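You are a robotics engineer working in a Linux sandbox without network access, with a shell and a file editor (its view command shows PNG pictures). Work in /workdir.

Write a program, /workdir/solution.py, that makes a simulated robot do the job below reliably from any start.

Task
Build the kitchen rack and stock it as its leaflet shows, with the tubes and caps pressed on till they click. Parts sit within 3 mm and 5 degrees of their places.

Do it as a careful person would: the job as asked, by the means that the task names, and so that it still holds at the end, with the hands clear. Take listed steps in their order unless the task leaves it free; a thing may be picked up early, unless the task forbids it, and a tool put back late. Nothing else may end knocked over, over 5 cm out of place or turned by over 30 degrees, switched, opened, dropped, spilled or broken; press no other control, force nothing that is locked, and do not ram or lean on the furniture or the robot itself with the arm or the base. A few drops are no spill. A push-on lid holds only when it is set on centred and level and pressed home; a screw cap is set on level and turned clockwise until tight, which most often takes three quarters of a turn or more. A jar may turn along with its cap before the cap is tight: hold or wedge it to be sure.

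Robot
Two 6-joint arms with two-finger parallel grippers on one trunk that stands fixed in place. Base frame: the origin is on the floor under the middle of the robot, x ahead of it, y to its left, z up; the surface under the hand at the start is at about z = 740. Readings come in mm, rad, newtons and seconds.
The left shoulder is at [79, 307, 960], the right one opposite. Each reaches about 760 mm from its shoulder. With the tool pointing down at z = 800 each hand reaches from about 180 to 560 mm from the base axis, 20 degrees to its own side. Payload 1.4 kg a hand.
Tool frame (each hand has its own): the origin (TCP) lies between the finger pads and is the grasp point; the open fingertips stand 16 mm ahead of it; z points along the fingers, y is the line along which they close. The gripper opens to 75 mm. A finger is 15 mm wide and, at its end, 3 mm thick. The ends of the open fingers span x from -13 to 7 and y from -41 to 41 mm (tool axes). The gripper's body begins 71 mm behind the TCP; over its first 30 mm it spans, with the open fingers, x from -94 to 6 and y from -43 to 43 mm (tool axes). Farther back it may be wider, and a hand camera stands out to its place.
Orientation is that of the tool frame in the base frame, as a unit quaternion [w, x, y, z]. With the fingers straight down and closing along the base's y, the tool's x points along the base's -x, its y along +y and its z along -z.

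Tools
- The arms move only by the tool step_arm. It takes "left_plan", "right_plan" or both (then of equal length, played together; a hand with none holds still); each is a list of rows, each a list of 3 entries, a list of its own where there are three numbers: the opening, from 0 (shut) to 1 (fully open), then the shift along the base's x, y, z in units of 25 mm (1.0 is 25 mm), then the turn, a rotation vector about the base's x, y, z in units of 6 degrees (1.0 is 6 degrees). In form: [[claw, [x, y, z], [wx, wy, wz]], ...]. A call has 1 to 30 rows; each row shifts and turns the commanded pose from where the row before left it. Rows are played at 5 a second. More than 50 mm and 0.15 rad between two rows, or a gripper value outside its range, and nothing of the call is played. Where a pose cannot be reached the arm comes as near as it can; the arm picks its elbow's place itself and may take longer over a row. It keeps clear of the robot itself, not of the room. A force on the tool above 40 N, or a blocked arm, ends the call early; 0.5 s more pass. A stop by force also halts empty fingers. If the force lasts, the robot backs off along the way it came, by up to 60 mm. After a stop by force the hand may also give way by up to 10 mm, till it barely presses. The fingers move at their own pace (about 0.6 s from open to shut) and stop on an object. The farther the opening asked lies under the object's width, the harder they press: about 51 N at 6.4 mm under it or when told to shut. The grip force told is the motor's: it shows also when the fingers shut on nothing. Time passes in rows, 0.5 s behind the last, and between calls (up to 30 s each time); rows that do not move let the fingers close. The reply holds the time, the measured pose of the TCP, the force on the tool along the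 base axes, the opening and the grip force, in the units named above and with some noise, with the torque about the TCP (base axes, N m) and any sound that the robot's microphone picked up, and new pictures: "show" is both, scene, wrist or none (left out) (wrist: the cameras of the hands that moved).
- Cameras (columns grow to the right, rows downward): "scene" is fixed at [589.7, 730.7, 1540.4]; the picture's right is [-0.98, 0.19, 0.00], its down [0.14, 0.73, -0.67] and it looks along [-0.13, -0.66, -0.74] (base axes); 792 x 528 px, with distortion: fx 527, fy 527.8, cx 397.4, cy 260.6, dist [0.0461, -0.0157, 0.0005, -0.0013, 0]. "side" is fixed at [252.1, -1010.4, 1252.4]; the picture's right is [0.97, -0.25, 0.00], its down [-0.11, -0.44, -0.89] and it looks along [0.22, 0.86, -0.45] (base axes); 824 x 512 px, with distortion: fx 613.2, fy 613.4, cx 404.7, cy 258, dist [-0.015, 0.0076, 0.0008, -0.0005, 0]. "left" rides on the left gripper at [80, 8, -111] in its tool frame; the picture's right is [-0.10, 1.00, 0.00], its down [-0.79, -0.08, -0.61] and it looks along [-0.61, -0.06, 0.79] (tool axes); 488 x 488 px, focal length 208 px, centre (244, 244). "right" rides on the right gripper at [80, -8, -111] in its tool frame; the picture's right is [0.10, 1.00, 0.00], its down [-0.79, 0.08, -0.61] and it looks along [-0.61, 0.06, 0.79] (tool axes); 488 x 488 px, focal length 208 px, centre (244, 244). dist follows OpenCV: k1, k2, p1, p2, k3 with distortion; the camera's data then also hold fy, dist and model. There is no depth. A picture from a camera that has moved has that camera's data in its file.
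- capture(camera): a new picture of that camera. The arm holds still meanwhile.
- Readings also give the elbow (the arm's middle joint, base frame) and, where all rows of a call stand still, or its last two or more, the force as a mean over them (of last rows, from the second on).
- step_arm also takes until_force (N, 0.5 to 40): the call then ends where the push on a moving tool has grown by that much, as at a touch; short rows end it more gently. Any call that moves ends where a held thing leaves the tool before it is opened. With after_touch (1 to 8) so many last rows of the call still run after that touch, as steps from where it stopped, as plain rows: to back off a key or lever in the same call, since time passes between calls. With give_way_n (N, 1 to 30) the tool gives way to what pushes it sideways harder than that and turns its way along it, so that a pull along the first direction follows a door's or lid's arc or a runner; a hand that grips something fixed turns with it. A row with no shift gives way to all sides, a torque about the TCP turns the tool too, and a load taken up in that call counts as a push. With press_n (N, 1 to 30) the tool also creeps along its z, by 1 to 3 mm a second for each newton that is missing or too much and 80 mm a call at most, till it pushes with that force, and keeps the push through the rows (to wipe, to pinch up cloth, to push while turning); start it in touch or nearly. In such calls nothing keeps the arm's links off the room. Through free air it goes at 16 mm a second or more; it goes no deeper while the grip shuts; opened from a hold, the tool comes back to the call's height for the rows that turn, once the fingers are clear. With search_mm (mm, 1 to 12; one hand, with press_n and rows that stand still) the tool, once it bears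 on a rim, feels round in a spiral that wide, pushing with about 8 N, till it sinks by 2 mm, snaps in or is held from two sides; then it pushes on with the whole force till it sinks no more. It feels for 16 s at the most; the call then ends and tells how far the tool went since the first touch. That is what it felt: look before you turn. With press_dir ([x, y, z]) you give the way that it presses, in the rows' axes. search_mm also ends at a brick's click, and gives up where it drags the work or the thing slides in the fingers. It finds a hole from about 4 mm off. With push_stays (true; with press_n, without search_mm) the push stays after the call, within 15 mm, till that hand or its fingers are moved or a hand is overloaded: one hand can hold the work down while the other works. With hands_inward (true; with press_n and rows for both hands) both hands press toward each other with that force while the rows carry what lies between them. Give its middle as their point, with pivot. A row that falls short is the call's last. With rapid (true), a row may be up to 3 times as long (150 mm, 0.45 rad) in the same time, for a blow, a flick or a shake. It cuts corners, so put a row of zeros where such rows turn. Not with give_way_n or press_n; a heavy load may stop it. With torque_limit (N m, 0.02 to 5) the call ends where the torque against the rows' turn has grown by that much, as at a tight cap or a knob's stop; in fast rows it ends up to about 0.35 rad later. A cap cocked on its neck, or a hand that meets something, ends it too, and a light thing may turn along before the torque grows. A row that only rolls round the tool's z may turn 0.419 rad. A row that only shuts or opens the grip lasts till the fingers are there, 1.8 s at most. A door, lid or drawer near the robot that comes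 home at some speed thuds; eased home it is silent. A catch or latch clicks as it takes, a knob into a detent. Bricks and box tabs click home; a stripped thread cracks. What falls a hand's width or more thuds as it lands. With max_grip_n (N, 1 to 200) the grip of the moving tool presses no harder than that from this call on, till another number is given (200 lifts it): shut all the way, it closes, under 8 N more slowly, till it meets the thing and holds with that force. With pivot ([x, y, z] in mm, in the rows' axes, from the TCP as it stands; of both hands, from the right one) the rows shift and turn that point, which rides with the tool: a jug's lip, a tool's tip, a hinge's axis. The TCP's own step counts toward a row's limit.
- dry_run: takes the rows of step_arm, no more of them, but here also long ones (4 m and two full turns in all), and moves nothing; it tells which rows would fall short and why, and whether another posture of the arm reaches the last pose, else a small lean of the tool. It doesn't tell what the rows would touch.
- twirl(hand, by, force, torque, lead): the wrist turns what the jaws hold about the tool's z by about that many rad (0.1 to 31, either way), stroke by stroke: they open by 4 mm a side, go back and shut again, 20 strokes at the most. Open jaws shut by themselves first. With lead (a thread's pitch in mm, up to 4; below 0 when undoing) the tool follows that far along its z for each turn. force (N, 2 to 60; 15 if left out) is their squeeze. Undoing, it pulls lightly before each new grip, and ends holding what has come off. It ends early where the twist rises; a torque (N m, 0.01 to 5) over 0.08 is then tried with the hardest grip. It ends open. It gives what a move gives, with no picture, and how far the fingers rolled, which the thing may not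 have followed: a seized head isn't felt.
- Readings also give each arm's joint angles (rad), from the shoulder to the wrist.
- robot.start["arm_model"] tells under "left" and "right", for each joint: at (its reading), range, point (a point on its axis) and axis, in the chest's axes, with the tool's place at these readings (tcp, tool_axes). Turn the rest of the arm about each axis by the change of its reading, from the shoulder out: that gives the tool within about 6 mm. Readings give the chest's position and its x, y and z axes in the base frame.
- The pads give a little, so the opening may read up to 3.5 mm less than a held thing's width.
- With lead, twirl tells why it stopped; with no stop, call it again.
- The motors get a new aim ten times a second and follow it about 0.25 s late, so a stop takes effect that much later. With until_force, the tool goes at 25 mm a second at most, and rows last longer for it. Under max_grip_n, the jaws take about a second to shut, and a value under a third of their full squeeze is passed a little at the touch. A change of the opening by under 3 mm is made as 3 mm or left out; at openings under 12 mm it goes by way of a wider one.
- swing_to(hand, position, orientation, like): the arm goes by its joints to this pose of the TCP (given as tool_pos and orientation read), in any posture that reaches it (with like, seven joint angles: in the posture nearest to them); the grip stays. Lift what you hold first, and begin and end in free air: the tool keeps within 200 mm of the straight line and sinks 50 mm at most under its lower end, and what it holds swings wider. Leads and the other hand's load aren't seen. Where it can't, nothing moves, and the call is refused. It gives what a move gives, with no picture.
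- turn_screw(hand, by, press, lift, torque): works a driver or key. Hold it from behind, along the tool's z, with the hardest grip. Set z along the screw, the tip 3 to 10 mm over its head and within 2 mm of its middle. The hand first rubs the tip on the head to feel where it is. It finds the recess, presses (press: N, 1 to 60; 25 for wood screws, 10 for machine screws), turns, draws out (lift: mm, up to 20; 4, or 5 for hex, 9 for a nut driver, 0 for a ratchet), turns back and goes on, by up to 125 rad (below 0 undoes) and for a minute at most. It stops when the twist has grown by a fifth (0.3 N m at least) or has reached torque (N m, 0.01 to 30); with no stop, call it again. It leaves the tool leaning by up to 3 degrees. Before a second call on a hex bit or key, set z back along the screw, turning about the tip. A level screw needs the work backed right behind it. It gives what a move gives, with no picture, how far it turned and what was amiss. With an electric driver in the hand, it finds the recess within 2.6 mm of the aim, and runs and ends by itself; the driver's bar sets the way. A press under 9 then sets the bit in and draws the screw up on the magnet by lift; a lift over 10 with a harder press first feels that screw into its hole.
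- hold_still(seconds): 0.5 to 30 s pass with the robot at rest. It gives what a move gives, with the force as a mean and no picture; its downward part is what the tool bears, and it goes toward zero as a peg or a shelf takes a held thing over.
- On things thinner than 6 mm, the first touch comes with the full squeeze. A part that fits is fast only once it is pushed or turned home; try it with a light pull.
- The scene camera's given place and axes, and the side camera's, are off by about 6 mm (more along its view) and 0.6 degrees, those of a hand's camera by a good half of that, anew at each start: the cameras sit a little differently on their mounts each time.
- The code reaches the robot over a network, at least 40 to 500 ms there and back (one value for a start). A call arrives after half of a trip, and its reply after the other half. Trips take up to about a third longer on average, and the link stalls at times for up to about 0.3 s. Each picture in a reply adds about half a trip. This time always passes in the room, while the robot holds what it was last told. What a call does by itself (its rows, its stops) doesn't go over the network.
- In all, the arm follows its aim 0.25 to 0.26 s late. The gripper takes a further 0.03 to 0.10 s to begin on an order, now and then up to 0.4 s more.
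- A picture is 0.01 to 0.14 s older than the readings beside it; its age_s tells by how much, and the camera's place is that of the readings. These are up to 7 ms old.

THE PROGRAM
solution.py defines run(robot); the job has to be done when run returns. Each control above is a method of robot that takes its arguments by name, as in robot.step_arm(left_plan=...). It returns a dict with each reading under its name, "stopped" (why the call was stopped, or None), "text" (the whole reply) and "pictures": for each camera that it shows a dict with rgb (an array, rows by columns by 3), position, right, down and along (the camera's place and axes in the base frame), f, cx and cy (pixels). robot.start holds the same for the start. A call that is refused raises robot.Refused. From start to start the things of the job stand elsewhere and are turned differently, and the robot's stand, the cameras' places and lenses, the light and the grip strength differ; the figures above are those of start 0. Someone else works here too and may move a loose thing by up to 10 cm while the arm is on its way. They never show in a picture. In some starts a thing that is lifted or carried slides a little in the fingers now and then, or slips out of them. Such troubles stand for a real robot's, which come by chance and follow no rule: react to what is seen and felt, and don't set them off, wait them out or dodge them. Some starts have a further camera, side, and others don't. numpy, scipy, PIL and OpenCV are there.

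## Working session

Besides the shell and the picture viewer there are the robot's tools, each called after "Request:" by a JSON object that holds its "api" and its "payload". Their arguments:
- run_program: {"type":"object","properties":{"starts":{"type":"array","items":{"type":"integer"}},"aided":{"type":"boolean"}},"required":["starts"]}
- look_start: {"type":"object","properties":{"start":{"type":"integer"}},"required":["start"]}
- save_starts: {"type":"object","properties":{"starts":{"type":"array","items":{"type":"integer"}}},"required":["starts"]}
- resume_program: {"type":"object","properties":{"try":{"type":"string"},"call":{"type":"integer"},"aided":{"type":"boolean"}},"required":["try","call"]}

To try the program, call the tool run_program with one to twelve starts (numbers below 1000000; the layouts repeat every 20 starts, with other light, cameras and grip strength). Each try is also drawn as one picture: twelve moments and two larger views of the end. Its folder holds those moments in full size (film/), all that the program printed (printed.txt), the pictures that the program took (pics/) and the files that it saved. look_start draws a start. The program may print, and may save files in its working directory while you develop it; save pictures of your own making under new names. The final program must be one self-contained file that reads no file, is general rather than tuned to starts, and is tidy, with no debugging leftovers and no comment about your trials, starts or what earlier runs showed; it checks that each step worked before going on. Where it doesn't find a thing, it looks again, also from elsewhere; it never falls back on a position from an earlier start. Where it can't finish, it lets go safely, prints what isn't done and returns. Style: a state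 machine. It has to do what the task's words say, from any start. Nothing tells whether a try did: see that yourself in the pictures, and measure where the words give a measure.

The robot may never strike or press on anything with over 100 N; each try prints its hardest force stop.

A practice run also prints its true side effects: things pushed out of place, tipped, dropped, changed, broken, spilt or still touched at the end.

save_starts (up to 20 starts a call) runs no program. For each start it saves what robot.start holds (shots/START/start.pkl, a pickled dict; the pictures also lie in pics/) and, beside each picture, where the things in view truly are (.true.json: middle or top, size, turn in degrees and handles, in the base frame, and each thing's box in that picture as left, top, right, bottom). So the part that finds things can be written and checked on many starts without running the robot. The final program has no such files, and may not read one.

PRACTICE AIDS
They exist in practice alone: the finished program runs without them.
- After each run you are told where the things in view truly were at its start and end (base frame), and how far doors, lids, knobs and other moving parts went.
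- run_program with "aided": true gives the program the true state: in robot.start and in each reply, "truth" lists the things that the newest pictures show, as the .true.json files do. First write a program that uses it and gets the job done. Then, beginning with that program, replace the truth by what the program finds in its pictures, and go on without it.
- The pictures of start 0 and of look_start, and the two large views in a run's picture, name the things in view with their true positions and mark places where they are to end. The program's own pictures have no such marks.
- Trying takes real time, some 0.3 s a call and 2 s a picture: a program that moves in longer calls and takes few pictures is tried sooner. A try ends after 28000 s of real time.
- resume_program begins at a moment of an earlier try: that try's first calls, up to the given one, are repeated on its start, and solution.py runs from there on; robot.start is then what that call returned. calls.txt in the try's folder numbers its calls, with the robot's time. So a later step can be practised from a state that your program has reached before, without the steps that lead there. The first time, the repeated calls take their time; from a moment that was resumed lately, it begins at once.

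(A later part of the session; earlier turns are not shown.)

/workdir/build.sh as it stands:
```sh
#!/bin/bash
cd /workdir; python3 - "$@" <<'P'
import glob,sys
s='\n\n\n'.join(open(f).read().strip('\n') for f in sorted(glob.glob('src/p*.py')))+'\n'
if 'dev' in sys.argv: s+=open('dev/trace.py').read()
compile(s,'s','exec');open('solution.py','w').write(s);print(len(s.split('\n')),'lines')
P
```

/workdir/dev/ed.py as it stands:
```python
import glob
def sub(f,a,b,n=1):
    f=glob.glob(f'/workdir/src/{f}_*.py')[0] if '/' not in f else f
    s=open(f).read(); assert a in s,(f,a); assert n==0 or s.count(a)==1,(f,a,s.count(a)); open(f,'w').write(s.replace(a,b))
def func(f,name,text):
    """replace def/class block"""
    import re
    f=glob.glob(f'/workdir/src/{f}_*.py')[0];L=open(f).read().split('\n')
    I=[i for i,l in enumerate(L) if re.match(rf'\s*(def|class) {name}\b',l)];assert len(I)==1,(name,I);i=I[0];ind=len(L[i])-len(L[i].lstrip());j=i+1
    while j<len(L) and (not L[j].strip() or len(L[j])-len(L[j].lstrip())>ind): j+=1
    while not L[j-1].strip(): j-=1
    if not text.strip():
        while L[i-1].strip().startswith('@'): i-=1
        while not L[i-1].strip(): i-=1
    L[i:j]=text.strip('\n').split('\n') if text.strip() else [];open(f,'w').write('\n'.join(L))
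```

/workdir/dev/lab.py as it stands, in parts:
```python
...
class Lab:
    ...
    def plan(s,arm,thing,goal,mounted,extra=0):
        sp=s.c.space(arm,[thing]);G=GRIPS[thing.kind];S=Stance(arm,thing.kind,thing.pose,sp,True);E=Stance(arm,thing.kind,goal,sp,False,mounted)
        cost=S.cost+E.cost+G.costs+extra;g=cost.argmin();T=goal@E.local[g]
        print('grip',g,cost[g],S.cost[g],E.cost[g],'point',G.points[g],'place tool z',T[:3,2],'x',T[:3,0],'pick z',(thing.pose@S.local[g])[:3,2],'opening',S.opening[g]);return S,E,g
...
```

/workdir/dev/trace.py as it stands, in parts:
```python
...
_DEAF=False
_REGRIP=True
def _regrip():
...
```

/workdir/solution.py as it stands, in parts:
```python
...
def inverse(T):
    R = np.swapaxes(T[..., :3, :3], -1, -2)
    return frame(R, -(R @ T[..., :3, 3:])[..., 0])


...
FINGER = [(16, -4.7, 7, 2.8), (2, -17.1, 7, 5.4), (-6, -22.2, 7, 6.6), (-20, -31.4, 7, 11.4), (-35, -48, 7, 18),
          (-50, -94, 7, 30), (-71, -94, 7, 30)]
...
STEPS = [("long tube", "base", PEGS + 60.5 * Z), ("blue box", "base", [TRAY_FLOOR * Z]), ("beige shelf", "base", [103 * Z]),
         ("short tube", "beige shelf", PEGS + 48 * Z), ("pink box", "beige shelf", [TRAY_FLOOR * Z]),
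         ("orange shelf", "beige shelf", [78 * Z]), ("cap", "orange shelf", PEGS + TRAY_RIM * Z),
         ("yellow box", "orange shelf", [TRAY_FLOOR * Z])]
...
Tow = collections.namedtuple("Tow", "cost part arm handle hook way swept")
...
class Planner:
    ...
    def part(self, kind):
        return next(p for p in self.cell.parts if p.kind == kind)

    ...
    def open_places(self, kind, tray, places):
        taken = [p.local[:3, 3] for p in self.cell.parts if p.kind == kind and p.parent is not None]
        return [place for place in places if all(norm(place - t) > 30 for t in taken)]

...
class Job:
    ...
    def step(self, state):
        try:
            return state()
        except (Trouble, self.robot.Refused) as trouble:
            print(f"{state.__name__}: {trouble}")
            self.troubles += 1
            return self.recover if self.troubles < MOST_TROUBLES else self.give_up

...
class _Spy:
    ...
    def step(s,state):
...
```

```bash
cd /workdir; sed -i 's/^_REGRIP=True/_REGRIP=False/' dev/trace.py; cat src/p1_geometry.py src/p5_space.py
```

```text
"""Builds the kitchen rack and stocks it as its leaflet shows.

The arms are soft and their readings are off, so every step is guided by the hand
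cameras: known outlines are fitted to the pictures, and one Kalman filter keeps the
errors of both arms and the places of all parts. Units are mm, rad and newtons.
"""
import collections
import contextlib
import functools
import itertools

import cv2
import numpy as np
from scipy.ndimage import distance_transform_edt, map_coordinates
from scipy.sparse.csgraph import dijkstra
from scipy.spatial import ConvexHull, cKDTree
from scipy.spatial.transform import Rotation

# ---------------------------------------------------------------- geometry

X, Y, Z = np.eye(3)
DEG = np.pi / 180
TABLE_Z = 740.0


def norm(v):
    return np.linalg.norm(v, axis=-1)


def unit(v):
    return v / (norm(v)[..., None] + 1e-12)


def frame(R=np.eye(3), p=(0, 0, 0)):
    """Pose matrices from rotations and places; both may be stacks."""
    R, p = np.asarray(R, float), np.asarray(p, float)
    T = np.zeros(np.broadcast_shapes(R.shape[:-2], p.shape[:-1]) + (4, 4))
    T[..., :3, :3], T[..., :3, 3], T[..., 3, 3] = R, p, 1
    return T


def shift(x=0.0, y=0.0, z=0.0):
    return frame(p=np.stack(np.broadcast_arrays(x, y, z), -1))


def spin(axis, angle):
    """Turn about the x, y or z axis (0, 1, 2)."""
    angle = np.asarray(angle, float)
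    T = np.zeros(angle.shape + (4, 4))
    i, j = (axis + 1) % 3, (axis + 2) % 3
    T[..., i, i] = T[..., j, j] = np.cos(angle)
    T[..., j, i], T[..., i, j] = np.sin(angle), -np.sin(angle)
    T[..., axis, axis] = T[..., 3, 3] = 1
    return T


def inverse(T):
    R = np.swapaxes(T[..., :3, :3], -1, -2)
    return frame(R, -(R @ T[..., :3, 3:])[..., 0])


def apply(T, points):
    return points @ np.swapaxes(T[..., :3, :3], -1, -2) + T[..., None, :3, 3]


def moved(T, by):
    """The pose shifted along the world's axes."""
    return frame(T[..., :3, :3], T[..., :3, 3] + by)


def nudge(twist):
    """Pose of a small shift and turn, given as six numbers."""
    return frame(Rotation.from_rotvec(twist[..., 3:]).as_matrix(), twist[..., :3])


def twist_of(T):
    return np.concatenate([T[..., :3, 3], Rotation.from_matrix(T[..., :3, :3]).as_rotvec()], -1)


def adjoint(T):
    """Takes a twist in T's own axes to the axes that T is given in."""
    R, p = T[:3, :3], T[:3, 3]
    return np.block([[R, np.cross(p, R.T).T], [np.zeros((3, 3)), R]])


def heading(v):
    return np.arctan2(v[..., 1], v[..., 0])


def angle_between(a, b):
    return np.arccos(np.clip((unit(a) * unit(b)).sum(-1), -1, 1))


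def blend(A, B, n):
    """n poses from just after A up to B, with the origin on a straight line."""
    u = np.arange(1, n + 1)[:, None] / n
    turn = Rotation.from_matrix(B[:3, :3] @ A[:3, :3].T).as_rotvec()
    return frame(Rotation.from_rotvec(u * turn).as_matrix() @ A[:3, :3], A[:3, 3] + u * (B - A)[:3, 3])


# ---------------------------------------------------------------- arm kinematics

# The first joint is kept short of its end, where the arm would swing into the trunk.
JOINT_LOW = np.array([-2.583, -1.536, 0.035, -1.536, 0.035, -2.059])
JOINT_HIGH = np.array([1.12, 2.059, 3.054, 1.536, 3.107, 2.059])
JOINT_STIFFNESS = np.array([300, 320, 300, 15, 15, 15]) * 1000.0
UPPER_ARM, FOREARM, WRIST_DROP = 264.0, (245.0, 60.0), 74.0
FINGERS_DOWN = frame(np.diag([-1.0, 1, -1]))
WRIST_TO_TOOL = FINGERS_DOWN @ shift(44, 0, 166.3)


def link_frames(side, q):
    """Frames behind each of the six joints, then the tool's; side is 1 for left, -1 for right."""
    q = np.moveaxis(np.asarray(q, float), -1, 0)
    steps = (shift(60, 300 * side, 960) @ spin(2, -side * q[0]),
             shift(20) @ spin(1, q[1]),
             shift(z=UPPER_ARM) @ spin(1, q[2] - np.pi / 2),
             shift(FOREARM[0], 0, FOREARM[1]) @ spin(1, q[3] - np.pi / 2),
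             shift(z=-WRIST_DROP) @ spin(0, side * (q[4] - np.pi / 2)),
             spin(2, side * q[5]),
             WRIST_TO_TOOL)
    return list(itertools.accumulate(steps, np.matmul))


def joint_slack(q):
    """About how far (mm) the hand can go before a joint is at its end."""
    return 200 * np.minimum(q - JOINT_LOW, JOINT_HIGH - q).min(-1)


def joints_for(side, tool):
    """Joint angles for tool poses, and the slack (mm) left to full stretch or to a joint's end."""
    wrist = tool @ inverse(WRIST_TO_TOOL)
    w = wrist[..., :3, 3] - (60, 300 * side, 960)
    swing = heading(w)
    M = spin(2, -swing) @ wrist
    pitch = np.arctan2(M[..., 0, 2], M[..., 2, 2])
    lean = np.arcsin(np.clip(-M[..., 1, 2], -1, 1))
    roll = np.arctan2(M[..., 1, 0], M[..., 1, 1])
    r = np.hypot(w[..., 0], w[..., 1]) - 20 + WRIST_DROP * np.sin(pitch)
    z = w[..., 2] + WRIST_DROP * np.cos(pitch)
    a, b, span = UPPER_ARM, np.hypot(*FOREARM), np.hypot(r, z)
    d = np.clip(span, 30, a + b - 1e-6)
    rise = np.arctan2(z, r)
    upper = np.pi / 2 - rise - np.arccos((a * a + d * d - b * b) / (2 * a * d))
    fore = np.arctan2(FOREARM[1], FOREARM[0]) - rise + np.arccos((b * b + d * d - a * a) / (2 * b * d))
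    q = np.stack([-side * swing, upper, fore - upper + np.pi / 2, pitch - fore + np.pi / 2,
                  side * lean + np.pi / 2, side * roll], -1)
    return q, np.minimum(a + b - span, joint_slack(q))


def bearing_down(side, q, point, force):
    """The joint angles to command, so that the soft joints bear down with a force at a point of the tool."""
    signs, links = (-side, 1, 1, 1, side, side), link_frames(side, q)
    at = links[-1][..., :3, :3] @ point + links[-1][..., :3, 3]
    lift = [s * np.cross(T[..., :3, k], at - T[..., :3, 3])[..., 2] for T, k, s in zip(links, (2, 1, 1, 1, 0, 2), signs)]
    return q - np.stack(lift, -1) * force / JOINT_STIFFNESS


def aimed(azimuth, tilt, roll=0.0):
    """Tool turned from straight down: leaning by tilt toward azimuth, then about its closing normal."""
    return spin(2, azimuth) @ spin(0, roll) @ spin(1, -np.asarray(tilt, float)) @ FINGERS_DOWN


# ---------------------------------------------------------------- free space

ROBOT_STAND = Shape([block((-178, 178), (-440, 440), (780, 1020))], STEEL,
                    blocks=[(0, 0, 178, 440, 0, 780, 868), (60, 300, 70, 70, 70, 858, 1020)])
TRAVEL_FLOOR, UNSEEN_TOP = TABLE_Z + 58, TABLE_Z + 300


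def on_grid(grid, places):
    """The values of a grid over the table, under these places."""
    at = (places[..., :2] - TABLE_GRID[0, 0, :2]) / GRID_STEP
    return map_coordinates(grid, np.moveaxis(at, -1, 0), order=1, mode="nearest")


class Space:
    """What an arm has to keep clear of: solids given as (shape, pose), the other arm's balls,
    and what may stand where the table was not seen, given as a grid of distances."""

    def __init__(self, solids, other_arm=None, to_unseen=None):
        self.solids = [(shape, inverse(pose)) for shape, pose in solids]
        self.other, self.to_unseen = other_arm, to_unseen

    def gaps(self, places, radii, within=40.0):
        """Each ball's distance from the nearest obstacle, where that is under the given reach."""
        flat = places.reshape(-1, 3)
        size = np.broadcast_to(radii, places.shape[:-1]).ravel()
        nearest = np.full(len(flat), np.inf)
        low, high = flat.min(0) - within - size.max(), flat.max(0) + within + size.max()
        for shape, to_shape in self.solids:
            centre = -to_shape[:3, 3] @ to_shape[:3, :3]
            if norm(centre - np.clip(centre, low, high)) < shape.radius:
                local = flat @ to_shape[:3, :3].T + to_shape[:3, 3]
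                near = np.flatnonzero(np.maximum(shape.low - local, local - shape.high).max(1) < within + size)
                nearest[near] = np.minimum(nearest[near], shape.distance(local[near]))
        if self.to_unseen is not None:
            nearest = np.minimum(nearest, outside(on_grid(self.to_unseen, flat), flat[:, 2] - UNSEEN_TOP))
        if self.other is not None:
            centres, sizes = self.other
            far, which = cKDTree(centres).query(flat, 3, distance_upper_bound=within + 110)
            nearest = np.minimum(nearest, (far - np.append(sizes, 0)[which]).min(1) - 15)
        return np.minimum(nearest - size, within).reshape(places.shape[:-1])


def clearance(space, shape, poses, within=40.0):
    """How far a solid is from all else, at each of these poses."""
    return space.gaps(apply(poses, shape.balls[:, :3]), shape.balls[:, 3], within=within).min(-1)


def joint_path(a, b, step):
    """Joint angles from a to b, about step mm of the hand's way apart."""
    n = int(joint_distance(a, b) / step) + 2
    return a + np.linspace(0, 1, n)[:, None] * (b - a)


def joint_distance(a, b):
    return norm((a - b) * (550, 450, 380, 220, 200, 130))


def waypoints(arm, goal, rng):
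    """Joint angles worth passing through: above and around both ends of a way, and with the arm drawn up between them."""
    nodes = []
    for end in (arm.q, goal):
        tool = arm.tool_at(end)
        inward = -unit((tool[:3, 3] - (60, 300 * arm.side, 0)) * (1, 1, 0))
        steps = [Z * up + inward * back for up, back in ((40, 0), (90, 20), (150, 50), (220, 110), (50, 70), (110, 140))]
        steps += [-80 * tool[:3, 2], 100 * Z, 170 * Z, *rng.uniform((-110, -110, 10), (110, 110, 220), (8, 3))]
        q, slack = arm.joints(moved(tool[None], np.array(steps)))
        nodes += list(q[slack > 3])
    for _ in range(30):
        high = arm.q + rng.uniform(-0.2, 1.2, 6) * (goal - arm.q)
        high[1:3] = rng.uniform(-0.3, 0.8), rng.uniform(1.5, 2.3)
        high[3] = rng.uniform(-0.3, 0.1) + (arm.q[1:4].sum() + goal[1:4].sum()) / 2 - high[1:3].sum()
        nodes.append(np.clip(high, JOINT_LOW + 0.05, JOINT_HIGH - 0.05))
    return np.array(nodes)


def find_route(arm, goal, space, room, opening, rng):
    """Joint angles to pass from where the arm is to the goal, with this much room but near the ends; or None."""
    def gaps(path):
        places, radii = arm.balls(path, opening, arm.load)
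        return np.c_[space.gaps(places, radii), places[..., 2] - radii - TRAVEL_FLOOR]

    def free(path):
        way = np.array([joint_distance(path, end) for end in ends])
        way = np.maximum(way[..., None] - 150 * (at_ends[:, None] > 15), 0)
        need = np.minimum((at_ends[:, None] - 2 + room / 250 * way).min(0), room)
        leans = upright and (arm.tool_at(path) @ arm.held.local)[:, 2, 2] < np.cos(40 * DEG)
        return (gaps(path) > need).all(1) & ~np.array(leans)

    ends, between = np.array([arm.q, goal]), waypoints(arm, goal, rng)
    at_ends, upright = gaps(ends), arm.held is not None and arm.held.shape.radius > 80
    nodes = np.vstack([ends, between[free(between)]])
    cost, checked = joint_distance(nodes[:, None], nodes) + 60, set()
    for _ in range(300):
        length, before = dijkstra(cost, False, 1, return_predecessors=True)
        if length[0] > 1e5:
            break
        way = [0]
        while way[-1] != 1:
            way.append(before[way[-1]])
        for leg in zip(way, way[1:]):
            if leg not in checked and not free(joint_path(*nodes[list(leg)], 14)).all():
                cost[leg] = cost[leg[::-1]] = 1e6
                break
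            checked.add(leg)
        else:
            return nodes[way]
    return None
```

```bash
cd /workdir; cat src/p7z_planner.py
```

```text
# ---------------------------------------------------------------- deciding what to move where

Move = collections.namedtuple("Move", "cost part arm grip hold opening goal turn release tray place rest beyond", defaults=[None, 0])
Tow = collections.namedtuple("Tow", "cost part arm handle hook way swept")
FINGERTIP_POINT = np.array([1, 0, FINGERTIP])
HARD = 13


def shoulder(arm):
    return np.array([60, 300 * arm.side, TABLE_Z])


def remoteness(arms, places):
    return np.min([norm((places - shoulder(arm))[..., :2]) for arm in arms], 0)


def cheapest(moves):
    return min((move for move in moves if np.isfinite(move.cost)), key=lambda move: move.cost, default=None)


def site_cost(sites):
    """How hard it is for the arms to reach the corners of a rack that stands at these poses."""
    pegs, sideways = apply(sites, PEGS)[..., 0], np.abs(sites[:, 1, 3])
    return (np.maximum(275 - pegs.min(1), 0) / 20 + np.maximum(pegs.max(1) - 460, 0) / 25
            + np.maximum(sideways + 0.8 * pegs.max(1) - 465, 0) / 20 + sideways / 150)


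def ways_to_set(part):
    """Poses in which to let go of a part on the table, each with the pose that it settles in; the usual one first.

    A cap is turned over in steps of a quarter, each a little short, since the hand can't lean any farther."""
    toppled = part.kind == "cap" and part.pose[2, 2] < 0.7
    return [(on_table(part.kind, spin(1, tilt * DEG) @ frame(rest[:3, :3])), rest)
            for rest in ways_to_lie(part.kind)[:None if part.raised or toppled else 1] for tilt in ((0, 15, -15) if toppled else (0,))]


def handles(part, rack):
    """Points on a part's top edge by which it can be slid along, each with the way that it then goes; in the part's axes.

    Among the ways of a small part are those along the rack's walls, against which it may have rolled."""
    shape, up = part.shape, part.pose[2, :3]
    if family(part.kind) == "box":
        a, b, top = shape.high
        return [(np.array(edge), s * way) for s in (1, -1)
                for edge, way in [((-s * a, 0, top), X)] + [((along, -s * b, top), Y) for along in np.linspace(-78, 78, 7)]]
    if not shape.small:
        a, b = np.array(TRAY_HALF) - TRAY_WALL
        return [(np.array(edge), s * way) for s in (1, -1)
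                for edge, way in [((s * a, 0, TRAY_RIM), X)] + [((along, s * b, TRAY_RIM), Y) for along in (-50, 0, 50)]]
    ways = (inverse(part.pose) @ rack.pose @ spin(2, np.arange(12) * np.pi / 6))[:, :3, 0]
    if part.kind == "cap":
        return [(shape.middle + (up - way) * CAP_RADIUS, way) for way in ways]
    faces = [Z, -Z, np.cross(up, Z), np.cross(Z, up)] * (not part.upright)
    return [(up * TUBE_RADIUS - face * (shape.corners @ face).max(), ways[(ways @ face).argmax()]) for face in faces]


def dragged(shape, pose, point, step, count):
    """The poses of a part that is slid along by one of its points."""
    poses, c2 = [], (0.92 * shape.radius) ** 2
    for _ in range(count):
        p = (pose[:3, :3] @ point) * (1, 1, 0) * (not shape.small)
        v = (c2 * step + p * (p @ step)) / (c2 + p @ p)
        pose = frame(p=pose[:3, 3] + v) @ spin(2, np.cross(p, v)[2] / c2) @ frame(pose[:3, :3])
        poses.append(pose)
    return np.array(poses)


def best_hook(arm, whole, edge, way, space):
    """How to set the shut fingers behind an edge of a part, or over it, to slide it and its load: the effort and the tool's pose."""
    at, fine = apply(whole[0].pose, edge[None])[0], 1 + whole[0].shape.small
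    azimuth, tilt, roll, depth = (a.ravel() for a in np.meshgrid(
        np.linspace(-90, 90, 8 * fine - 3) * DEG, np.array([5, 25, 40, 50, 55, 60, 65, 70]) * DEG, np.arange(0, 360, 90 / fine) * DEG, (6, 2)))
    turns = aimed(heading(at - shoulder(arm)) + azimuth, tilt) @ spin(2, roll)
    hooked = turns[:, :3, 2] @ -unit(way) > 0.55
    tips = np.where(hooked[:, None], turns[:, :3, 2] * 9 / np.sin(tilt)[:, None] - Z, -8 * unit(way) - depth[:, None] * Z)
    hooks = frame(p=at + tips) @ turns @ shift(*-FINGERTIP_POINT)
    q, slack = arm.joints(moved(hooks, np.vstack([np.linspace(0 * way, way, 4), 15 * Z, 30 * Z])[:, None]))
    effort = (np.maximum(tilt / DEG - 50, 0) / 4 + np.abs(azimuth) + (6 - depth) / 2 + 2 * hooked * np.cos(roll) ** 2
              + np.interp(slack.min(0), (2, 8, 20), (6, 3, 0)))
    room = np.where(slack.min(0) > 2, 20.0, 0)
    for stage, joints in enumerate(q):
        if not (able := room > 7.5).any():
            break
        places, radii = arm.balls(joints[able], 0)
        tip = radii < 6
        gaps = np.minimum(space.gaps(places, radii, within=25), places[..., 2] - radii - TABLE_Z) + 6 * tip
        if stage == 0:
            gaps *= Space([(whole[0].shape, whole[0].pose)]).gaps(places, radii, within=5) + 9 * tip * hooked[able, None] > 0.5
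        if stage in (0, 4, 5):
            gaps = np.minimum(gaps, Space([(p.shape, p.pose) for p in whole[1:]]).gaps(places, radii, within=25))
        room[able] = np.minimum(room[able], gaps.min(1))
    effort += np.where(room > 7.5, (20 - room) / 5, np.inf)
    return effort.min(), hooks[effort.argmin()]


class Planner:
    """Works out the next move from where the parts are."""

    def __init__(self, cell):
        self.cell, self.site, self.failures = cell, None, collections.Counter()
        self.slot_stances, self.checked, self.bad_sites, self.shifted = {}, {}, [], set()

    def part(self, kind):
        return next(p for p in self.cell.parts if p.kind == kind)

    @property
    def stock(self):
        """The parts that are yet to go on the rack."""
        return [p for p in self.cell.loose if p.kind != "base" and p.sure]

    def open_places(self, kind, tray, places):
        taken = [p.local[:3, 3] for p in self.cell.parts if p.kind == kind and p.parent is not None]
        return [place for place in places if all(norm(place - t) > 30 for t in taken)]

    def next_step(self):
        return next((step for step in STEPS if self.open_places(*step)), None)

    def pickings(self, part, space=None, pose=None, least_slack=LEAST_SLACK):
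        space, pose = space or self.cell.space(without=[part]), part.pose if pose is None else pose
        return [Stance(arm, part.kind, pose, space, picking=True, least_slack=least_slack) for arm in self.cell.arms]

    def gripping_cost(self, part, space=None, pose=None, least_slack=LEAST_SLACK):
        return min((picking.cost + GRIPS[part.kind].costs / 2).min() + self.failures[part, picking.arm] * (pose is None)
                   for picking in self.pickings(part, space, pose, least_slack))

    def join(self, part, picking, placing, tray=None, place=None):
        """The best move that takes a part and sets it down in one grip; what has failed before costs more."""
        grips = GRIPS[part.kind]
        cost = picking.cost + placing.cost + grips.costs + [3 * self.failures[part, picking.arm, g] for g in range(len(grips.costs))]
        g = cost.argmin()
        return Move(cost[g] + self.failures[part, picking.arm] + self.cell.idle(picking.arm), part, picking.arm, g,
                    picking.local[g], picking.opening[g], placing.pose, placing.local[g] @ inverse(grips.poses[g]), placing.opening[g], tray, place)

    def choose_site(self):
        """A place that both arms reach well, with few parts on it and room behind it."""
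        base = self.part("base")
        x, y, turn = np.meshgrid(np.arange(340, 481, 10), np.arange(-140, 141, 10), (-10, 0, 10, 80, 90, 100))
        sites = (shift(x, y) @ spin(2, turn * DEG) @ ways_to_lie("base")[0]).reshape(-1, 4, 4)
        cost = site_cost(sites)
        for site in self.bad_sites:
            cost += np.interp(norm(sites[:, :3, 3] - site[:3, 3]), (30, 90), (6, 0))
        for part in self.stock:
            gap = (base.shape.distance(apply(inverse(sites) @ part.pose, part.shape.balls[:, :3])) - part.shape.balls[:, 3]).min(1)
            cost += np.interp(gap, (18, 22, 70), (2, 0.9, 0)) * (1 + 3 * (family(part.kind) == "shelf"))
        self.settle_on(sites[cost.argmin()])

    def settle_on(self, site):
        """Notes how the arms can reach each place in a rack that stands there."""
        self.site, self.checked = site, {}
        for kind, poses in rack_at(site).items():
            others = [[s for s in rack_before(site, kind) if norm(s[1][:3, 3] - pose[:3, 3]) > 1] for pose in poses]
            self.slot_stances[kind] = [[Stance(arm, kind, pose, Space(solids + [(ROBOT_STAND, frame())]), on_rack=True)
                                        for arm in self.cell.arms] for pose, solids in zip(poses, others)]

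    def fetching_cost(self, part, pose):
        """How hard it will be to bring a part from this pose to its worst place, with the rack as high as it is by then."""
        order = [step[0] for step in STEPS]
        gone = [p for p in self.cell.parts if p is part or p not in self.stock or order.index(p.kind) <= order.index(part.kind)]
        pickings = self.pickings(part, self.cell.space(without=gone, more=[rack_outline(self.site, part.kind)]), pose, 16)
        return max(min((a.cost + b.cost + GRIPS[part.kind].costs).min() for a, b in zip(pickings, placings))
                   for placings in self.slot_stances[part.kind])

    def awkward(self):
        """The parts that have to be brought closer or into the open before the rack grows."""
        for part in self.stock:
            if part not in self.checked or norm(self.checked[part][0] - part.place) > 8:
                self.checked[part] = part.place, self.fetching_cost(part, part.pose)
        return [p for p in self.stock if self.checked[p][1] > HARD or p.raised]

    def in_the_way(self, shape, poses, margin):
        """The loose parts that a solid at these poses would come close to."""
        return [p for p in self.stock if clearance(Space([(p.shape, p.pose)]), shape, poses, margin).min() < margin]

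    def put_aside(self, part, keep_free=()):
        """A move to a free spot from which the part can later be fetched; None if there is none."""
        pickings = [p for p in self.pickings(part) if np.isfinite(p.cost).any()]
        return next(filter(None, (self.find_spot(part, pickings, *way, keep_free) for way in ways_to_set(part))), None)

    def find_spot(self, part, pickings, held, rest, keep_free):
        cell, shape = self.cell, part.shape
        space = cell.space(without=[part], more=[(SHAPES["base"], self.site), *keep_free])
        usual = np.allclose(rest, ways_to_lie(part.kind)[0])
        halfway = not usual and (part.raised or part.pose[2, 2] < -0.7)
        turns = (0, 35, -35, 90) if part.kind != "cap" else (0,) if usual else (0, 180, 90, -90)
        spots, options = TABLE_GRID[8:60:3, ::3].reshape(-1, 3), []
        elsewhere = norm((spots - part.place)[:, :2]) > 25
        spots = spots[elsewhere & (on_grid(cell.to_edge, spots) > shape.radius + 35)]
        for picking, turn in itertools.product(pickings, np.array(turns) * DEG):
            away = spots - shoulder(picking.arm)
            near = (norm(away) > 250) & (norm(away) < 560) & (np.abs(heading(away)) < 65 * DEG)
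            places = frame(p=spots[near] * (1, 1, 0)) @ spin(2, heading(away[near]) + turn)
            room = clearance(space, shape, places @ rest, 80)
            from_rack = clearance(Space([(SHAPES["base"], self.site)]), shape, places @ rest, 130)
            cost = ((80 - room) / 10 + (130 - from_rack) / 20 + np.maximum(norm(away[near]) - 430, 0) / 40 + 3 * usual * abs(np.sin(turn))
                    + norm(spots[near] - part.place) / 200 + picking.cost.min() + cell.idle(picking.arm))
            options += [(c, picking, place) for c, r, place in zip(cost, room, places) if r > 18]
        tried, moves = [], []
        for cost, picking, place in sorted(options, key=lambda option: option[0]):
            if len(tried) < 40 and len(moves) < 4 and all(norm((place - t)[:3] * (40, 40, 40, 1)).sum() > 45 for t in tried):
                tried.append(place)
                move = self.join(part, picking, Stance(picking.arm, part.kind, place @ held, cell.space(without=[part])))
                if np.isfinite(move.cost) and (later := 0 if halfway else self.fetching_cost(part, place @ rest)) < HARD - 3:
                    moves.append(move._replace(cost=move.cost + cost + later, rest=place @ rest))
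        return cheapest(moves)

    def set_base(self):
        """The move that brings the base to its site, or makes room for that; None if there is none."""
        base, blockers = self.part("base"), self.in_the_way(SHAPES["base"], self.site[None], 18)
        if blockers:
            return self.clear_away(blockers)
        space = self.cell.space(without=[base])
        return cheapest(self.join(base, picking, Stance(picking.arm, "base", self.site, space))._replace(rest=self.site)
                        for picking in self.pickings(base)) or self.work_loose(base)

    def mount(self):
        """The best move for the leaflet's next step, far places first."""
        kind, tray, places = self.next_step()
        tray, moves = self.part(tray), []
        parts = [p for p in self.stock if p.kind == kind]
        pickings = [self.pickings(p) for p in parts]
        for place in self.open_places(kind, tray, places):
            goal = tray.pose @ shift(*place)
            for i, arm in enumerate(self.cell.arms):
                placing = Stance(arm, kind, goal, self.cell.space(without=parts[:len(parts) == 1]), on_rack=True)
                moves += [self.join(p, picking[i], placing, tray, place) for p, picking in zip(parts, pickings)]
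        return cheapest(move._replace(cost=move.cost - move.goal[0, 3] / 100 + 2 * self.failures[kind, tuple(move.place)],
                                      beyond=AIMS[0] * clicks(kind)) for move in moves)

    def sweeps(self, part, part_way):
        """Ways to slide a part well into reach, or part of that way, as (cost, handle's number, edge, step, poses)."""
        cell, shape, found = self.cell, part.shape, []
        fixed = Space(cell.solids([part] + self.stock * (not part.raised)))
        least, counts = min(clearance(fixed, shape, part.pose) - 2, 12), np.array([3, 5, 8, 11, 15, 20, 26])
        tools = inverse(part.pose) @ GRIPS[part.kind].tools(part.pose, frame()).reshape(-1, 4, 4)
        for handle, (edge, way) in enumerate(handles(part, cell.rack)):
            way = unit(part.pose[:3, :3] @ way * (1, 1, 0))
            if all(np.isinf(best_hook(arm, [part], edge, 10 * way, fixed)[0]) for arm in cell.arms):
                continue
            for aside in (0,) if shape.small else (-30, -15, 0, 15, 30):
                step = 10 * spin(2, aside * DEG)[:3, :3] @ way
                poses = dragged(shape, part.pose, edge, step, counts[-1])
                ends, free = poses[counts - 1], np.logical_and.accumulate(clearance(fixed, shape, poses) > least)[counts - 1]
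                nearer = remoteness(cell.arms, part.place) - remoteness(cell.arms, ends[:, :3, 3])
                useful = nearer > 20 if part_way else np.max([arm.joints(ends[:, None] @ tools)[1] for arm in cell.arms], (0, 2)) > 35
                askew = abs(np.cross(part.pose[:3, :3] @ edge, way)[2]) / 40 * (not shape.small) + (aside / 20) ** 2
                for i in np.flatnonzero(free & useful & (on_grid(cell.to_edge, ends[:, :3, 3]) > 30))[:4]:
                    cost = counts[i] / 3 + askew - part_way * nearer[i] / 10 + self.failures[part, handle]
                    found.append((cost, handle, edge, step, poses[:counts[i]]))
        return found

    def tow(self, part, sweeps, helps=lambda gone, end: True):
        """The best move that slides a part along one of the sweeps that help, or makes room for that; None if there is none."""
        cell, whole, tows = self.cell, self.cell.whole(part), []
        for cost, handle, edge, step, swept in sorted(sweeps, key=lambda sweep: sweep[0])[:80]:
            blockers = [p for p in self.in_the_way(part.shape, swept, 14) if p is not part and not part.raised
                        and np.diff(clearance(Space([(p.shape, p.pose)]), part.shape, np.r_[[part.pose], swept])).min() < -2]
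            if len(tows) < 6 and helps(whole + blockers, swept[-1]):
                for arm in cell.arms:
                    effort, hook = best_hook(arm, whole, edge, step * len(swept), Space(cell.solids(whole + blockers) + [(ROBOT_STAND, frame())]))
                    if np.isfinite(effort):
                        tows.append((Tow(cost + effort + 4 * len(blockers), part, arm, handle, inverse(part.pose) @ hook, step * len(swept), swept), blockers))
        moves = (self.clear_away(blockers, [(part.shape, pose) for pose in tow.swept[::-3]]) if blockers else tow
                 for tow, blockers in sorted(tows, key=lambda each: each[0].cost))
        return next(filter(None, moves), None)

    def shift_rack(self, part):
        """A move that pushes the whole rack away from a part that lies too close to it; None if that would not help."""
        def frees(gone, end):
            rack = [(p.shape, end @ inverse(base.pose) @ p.pose) for p in cell.whole(base)]
            return self.gripping_cost(part, cell.space(without=[part, *gone], more=rack)) < HARD - 3

        cell, base, sweeps = self.cell, self.cell.rack, []
        for (handle, way), count in itertools.product(enumerate((X, Y, -X, -Y)), range(4, 22, 3)):
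            edge, step = TRAY_RIM * Z - way * (*TRAY_HALF, 0), 10 * unit(base.pose[:3, :3] @ way * (1, 1, 0))
            swept = dragged(base.shape, base.pose, edge, step, count)
            if (cost := site_cost(swept[-1:])[0]) < 8:
                sweeps.append((cost + count / 6 + self.failures[base, handle], handle, edge, step, swept))
        return self.tow(base, sweeps, frees)

    def note_failure(self, move):
        if isinstance(move, Tow):
            self.failures.update({(move.part, move.handle): 2, move.part: 1})
        else:
            self.failures.update([(move.part, move.arm, move.grip), (move.part, move.arm)])
            if move.tray is not None:
                self.failures[move.part.kind, tuple(move.place)] += 1

    def clear_away(self, parts, keep_free=()):
        """The best move that puts one of these parts aside; None if there is none."""
        return next(filter(None, (self.put_aside(part, keep_free) for part in sorted(parts, key=lambda p: p.shape.radius))), None)

    def make_room(self, part, margin=35):
        return self.clear_away([p for p in self.in_the_way(part.shape, part.pose[None], margin) if p is not part], [(part.shape, part.pose)])

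    def work_loose(self, part):
        """A move after which a part that is hard to grip is less so; None if there is no need or no way.

        A grip near full stretch is put up with only after some tows."""
        slack = max(LEAST_SLACK, 12 - 2 * self.failures[part])
        if self.gripping_cost(part, least_slack=slack) < HARD:
            return None
        crowded = self.gripping_cost(part, Space([]), least_slack=slack) < HARD and not part.raised
        move = (crowded and self.make_room(part)) or self.tow(
            part, self.sweeps(part, False), lambda gone, end: self.gripping_cost(part, self.cell.space(without=gone), end, 25) < 6)
        return move or (self.tow(part, self.sweeps(part, True)) if np.isinf(self.gripping_cost(part, Space([]))) else None)

    def gather(self):
        """A move that brings an awkward part closer or into the open; None if there is no need or no way."""
        for part in sorted(self.awkward(), key=lambda p: (not p.raised, p.shape.radius)):
            if move := self.work_loose(part) or self.put_aside(part):
                return move
        return None

    def uncover(self):
        """While a box is off its place, counts the rack's topmost tray or box as loose, so that it is set aside or seated anew."""
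        if self.shifted and not any(p.raised for p in self.stock):
            top = max((p for p in self.cell.whole(self.cell.rack) if not p.shape.small), key=lambda p: p.place[2])
            top.put(top.pose, spread(4, 3, 0.5, 2))
            self.shifted.discard(top)

    def next_move(self):
        """What to do next; None if no way is seen."""
        base = self.part("base")
        if self.site is None:
            self.choose_site()
        off_site = norm(base.place - self.site[:3, 3]) + 120 * norm(np.cross(base.pose[:3, 0], self.site[:3, 0]))
        if off_site > 35 and not self.cell.carried_by(base):
            move = self.set_base()
            if move is None:
                self.bad_sites.append(self.site)
                self.site = None
            return move
        if off_site > 8:
            self.settle_on(base.pose)
        needed = [p for p in self.stock if p.kind == self.next_step()[0]]
        reseat = family(needed[0].kind) == "box" and needed[0].raised and not self.shifted
        move = (reseat and self.mount()) or self.gather() or self.mount()
        if move is None:
            self.checked.clear()
            remedies = self.make_room, functools.partial(self.make_room, margin=90), self.shift_rack
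            move = self.gather() or next(filter(None, (remedy(p) for remedy in remedies for p in needed)), None)
        return move
```

```bash
cd /workdir; python3 dev/unused.py; grep -n '#\|"""' src/p2_shapes.py src/p3_vision.py src/p3z_finding.py | cut -d: -f3- | cut -c1-170; grep -n "def finger_balls" -A14 src/p2_shapes.py; grep -n "open_places" src/*.py | cut -c1-170; grep -n "print(\|open(\|truth" src/*.py
```

```text
unused: []
finger_balls {'front'}
open_places {'tray'}
undefined: set()
longest [143, 144, 146, 148, 159]
# ---------------------------------------------------------------- shapes
# Colours are log(R/G) and log(B/G); those of the parts are given less the table's, each with its spread.
    """A convex piece of a solid."""
    """Upright round piece; profile lists (height, radius)."""
    """Samples on an edge: their places, and the half step to the next one."""
    """Corner arcs of the tray's outline, in order, as (points, outward normals)."""
    """A solid with the edges by which it is known in a picture.
    """
        """From points in the shape's axes to its blocks."""
        """Samples on the edges: their places, their steps, the edge that each lies on and whether that is a crease."""
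        """How far unit rays from the eye run before they meet the solid."""
    """A plain block to keep clear of; the origin is the middle of its bottom."""
    """Base or shelf; the origin is the middle of its underside."""
    """The origin is the tube's middle, z its axis."""
    """The origin is the middle of the cap's mouth. Its rims show a little within its size."""
    """The origin is the middle of the box's bottom."""
# A finger in tool axes, y from its pad: (z, x of its back, x of its front, thickness).
    """The gripper at an opening, in tool axes."""
    """Balls that fill one finger, y from its pad."""
    """Balls that fill the hand, in tool axes: the fingers' come first."""
# ---------------------------------------------------------------- belief and pictures
    """One Gaussian over the errors of the arms, the cameras and the parts' places."""
        """From now on these six errors are G times those of before."""
        """Whatever is taken in meanwhile is forgotten again."""
        """Takes in a fit that moved the twist G x by step and added this information on it."""
    """Doubt in a pose: mm across and along its z, degrees of tilt and of turn about its z."""
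    """Anything with a pose, given in the world or in a parent (a hand or another thing)."""
        """Adds doubt, which is given along axes that have this pose on the thing."""
    """A camera's picture, with its colours measured against the table's."""
        """The colour that most of the table has in this picture."""
        """Pixels of points given in the camera's axes."""
        """From 0 to 1, how well each pixel has one of these colours."""
        """For each pixel, the slope (x, y) of its likeness to these colours, and the tensor (xx, xy, yy) of any edge there."""
        """From 0 to 1, how much darker each pixel is than its surroundings."""
        """On a coarse grid, the pixels whose rays meet the thing."""
        """The pixels that show one of these things, or lie next to one."""
        """The image's values at points given in the camera's axes; zero beyond its borders."""
    """The edges of a shape that a picture should show, with the shape at a pose in the camera's axes.
    """
        """How each sample's pixel moves with a twist in the shape's axes."""
        """A function that rates many poses near this one by how well the edges meet the picture."""
        """Offsets along each normal at which the picture has an edge, and how sure each one is."""
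    """The pose of a thing that best explains one picture, given what was believed before."""
        """Narrows a cloud of guesses down to the best, from coarse to fine."""
        """Takes the fit in, allowing for errors that all its edges share."""
# ---------------------------------------------------------------- finding parts
    """The pose in which a part that is turned in this way rests on the table, over the origin."""
    """Poses in which a part can rest, the usual one first."""
    """Doubt in the pose of a part at rest; a round part's turn about its axis is of no account."""
    """The heights at which a falling part would meet the table or one of the solids, around a place."""
        """The poses, raised or lowered till the part touches."""
    """Rates poses of one kind of part in a picture: its colours should fill it, and the table's or any others surround it."""
        """A quick rating of many poses, with the part taken as a block."""
        """The corners of the pixels' hull, for points given in the camera's axes."""
        """How well the part's true outline at this pose agrees with the colours."""
        """For a tube on this pose's axis: from -1 (short) to 1 (long), and the best pose for each kind."""
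        """Which of these places for the part's middle are worth a try."""
    """Rates poses of a tube in a picture by edges alone, since steel takes on the colours of a tray that it lies in."""
    """The likeliest poses of a part that lies in this way, best first; on a terrain it may lean by about so much."""
219:def finger_balls():
220-    """Balls that fill one finger, y from its pad."""
221-    z, back, front, thick = np.array(FINGER[::-1]).T
222-    balls = []
223-    for at in (14.6, 10, 5, 0, -7, -15, -25, -38, -59):
224-        r = min(np.interp(at, z, thick) / 2, 13)
225-        x0, x1 = np.interp(at, z, back) + r, 7 - r
226-        balls += lattice(np.linspace(x0, x1, int((x1 - x0) / (2.5 * r + 5)) + 2), [r + 0.3 + 3 * (at < -50)], [at], r)
227-    return np.array(balls)
228-
229-
230-FINGER_BALLS = finger_balls()
231-PALM_BALLS = np.array(lattice(np.linspace(-82, -6, 4), (-31, 0, 31), [-76], 13) + lattice([-44], [0], (-108, -138, -168), 31)
232-                      + lattice((0, 20, 40, 60), [0], [-121], 9))
233-CAMERA_BALL = np.array([88.0, 8, -121, 16])
src/p7z_planner.py:111:    def open_places(self, kind, tray, places):
src/p7z_planner.py:116:        return next((step for step in STEPS if self.open_places(*step)), None)
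src/p7z_planner.py:221:        for place in self.open_places(kind, tray, places):
src/p9_job.py:128:        undone = [f"{len(places)} x {step[0]}" for step in STEPS if (places := self.plan.open_places(*step))]
src/p9_job.py:23:            print(f"{state.__name__}: {trouble}")
src/p9_job.py:130:        print("Not done: " + ", ".join(undone) if undone else "The rack is built and stocked.")
```

```bash
cd /workdir/dev; python3 - <<'E'
from ed import *
sub('p2',"z, back, front, thick = np.array(FINGER[::-1]).T","z, back, _, thick = np.array(FINGER[::-1]).T")
sub('p7z',"def open_places(self, kind, tray, places):","def open_places(self, kind, places):")
sub('p7z',"self.open_places(*step)), None)","self.open_places(step[0], step[2])), None)")
sub('p7z',"self.open_places(kind, tray, places)","self.open_places(kind, places)")
sub('p9',"""undone = [f"{len(places)} x {step[0]}" for step in STEPS if (places := self.plan.open_places(*step))]""","""undone = [f"{len(left)} x {kind}" for kind, _, places in STEPS if (left := self.plan.open_places(kind, places))]""")
sub('p7z',"""                        tows.append((Tow(cost + effort + 4 * len(blockers), part, arm, handle, inverse(part.pose) @ hook, step * len(swept), swept), blockers))""",
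"""                        tow = Tow(cost + effort + 4 * len(blockers), part, arm, handle, inverse(part.pose) @ hook, step * len(swept), swept)
                        tows.append((tow, blockers))""")
E
cd ..; ./build.sh; python3 dev/unused.py; grep -n "def play" -A18 solution.py | grep -n "sounds"; OMP_NUM_THREADS=1 python3 -c "import solution; print('ok')"; cp solution.py dev/solution_clean_051.py
```

```text
2667 lines
unused: []
undefined: set()
longest [142, 143, 144, 146, 148]
10:1211-            self.sounds.append(str(reply.get("heard", "")))
ok
```

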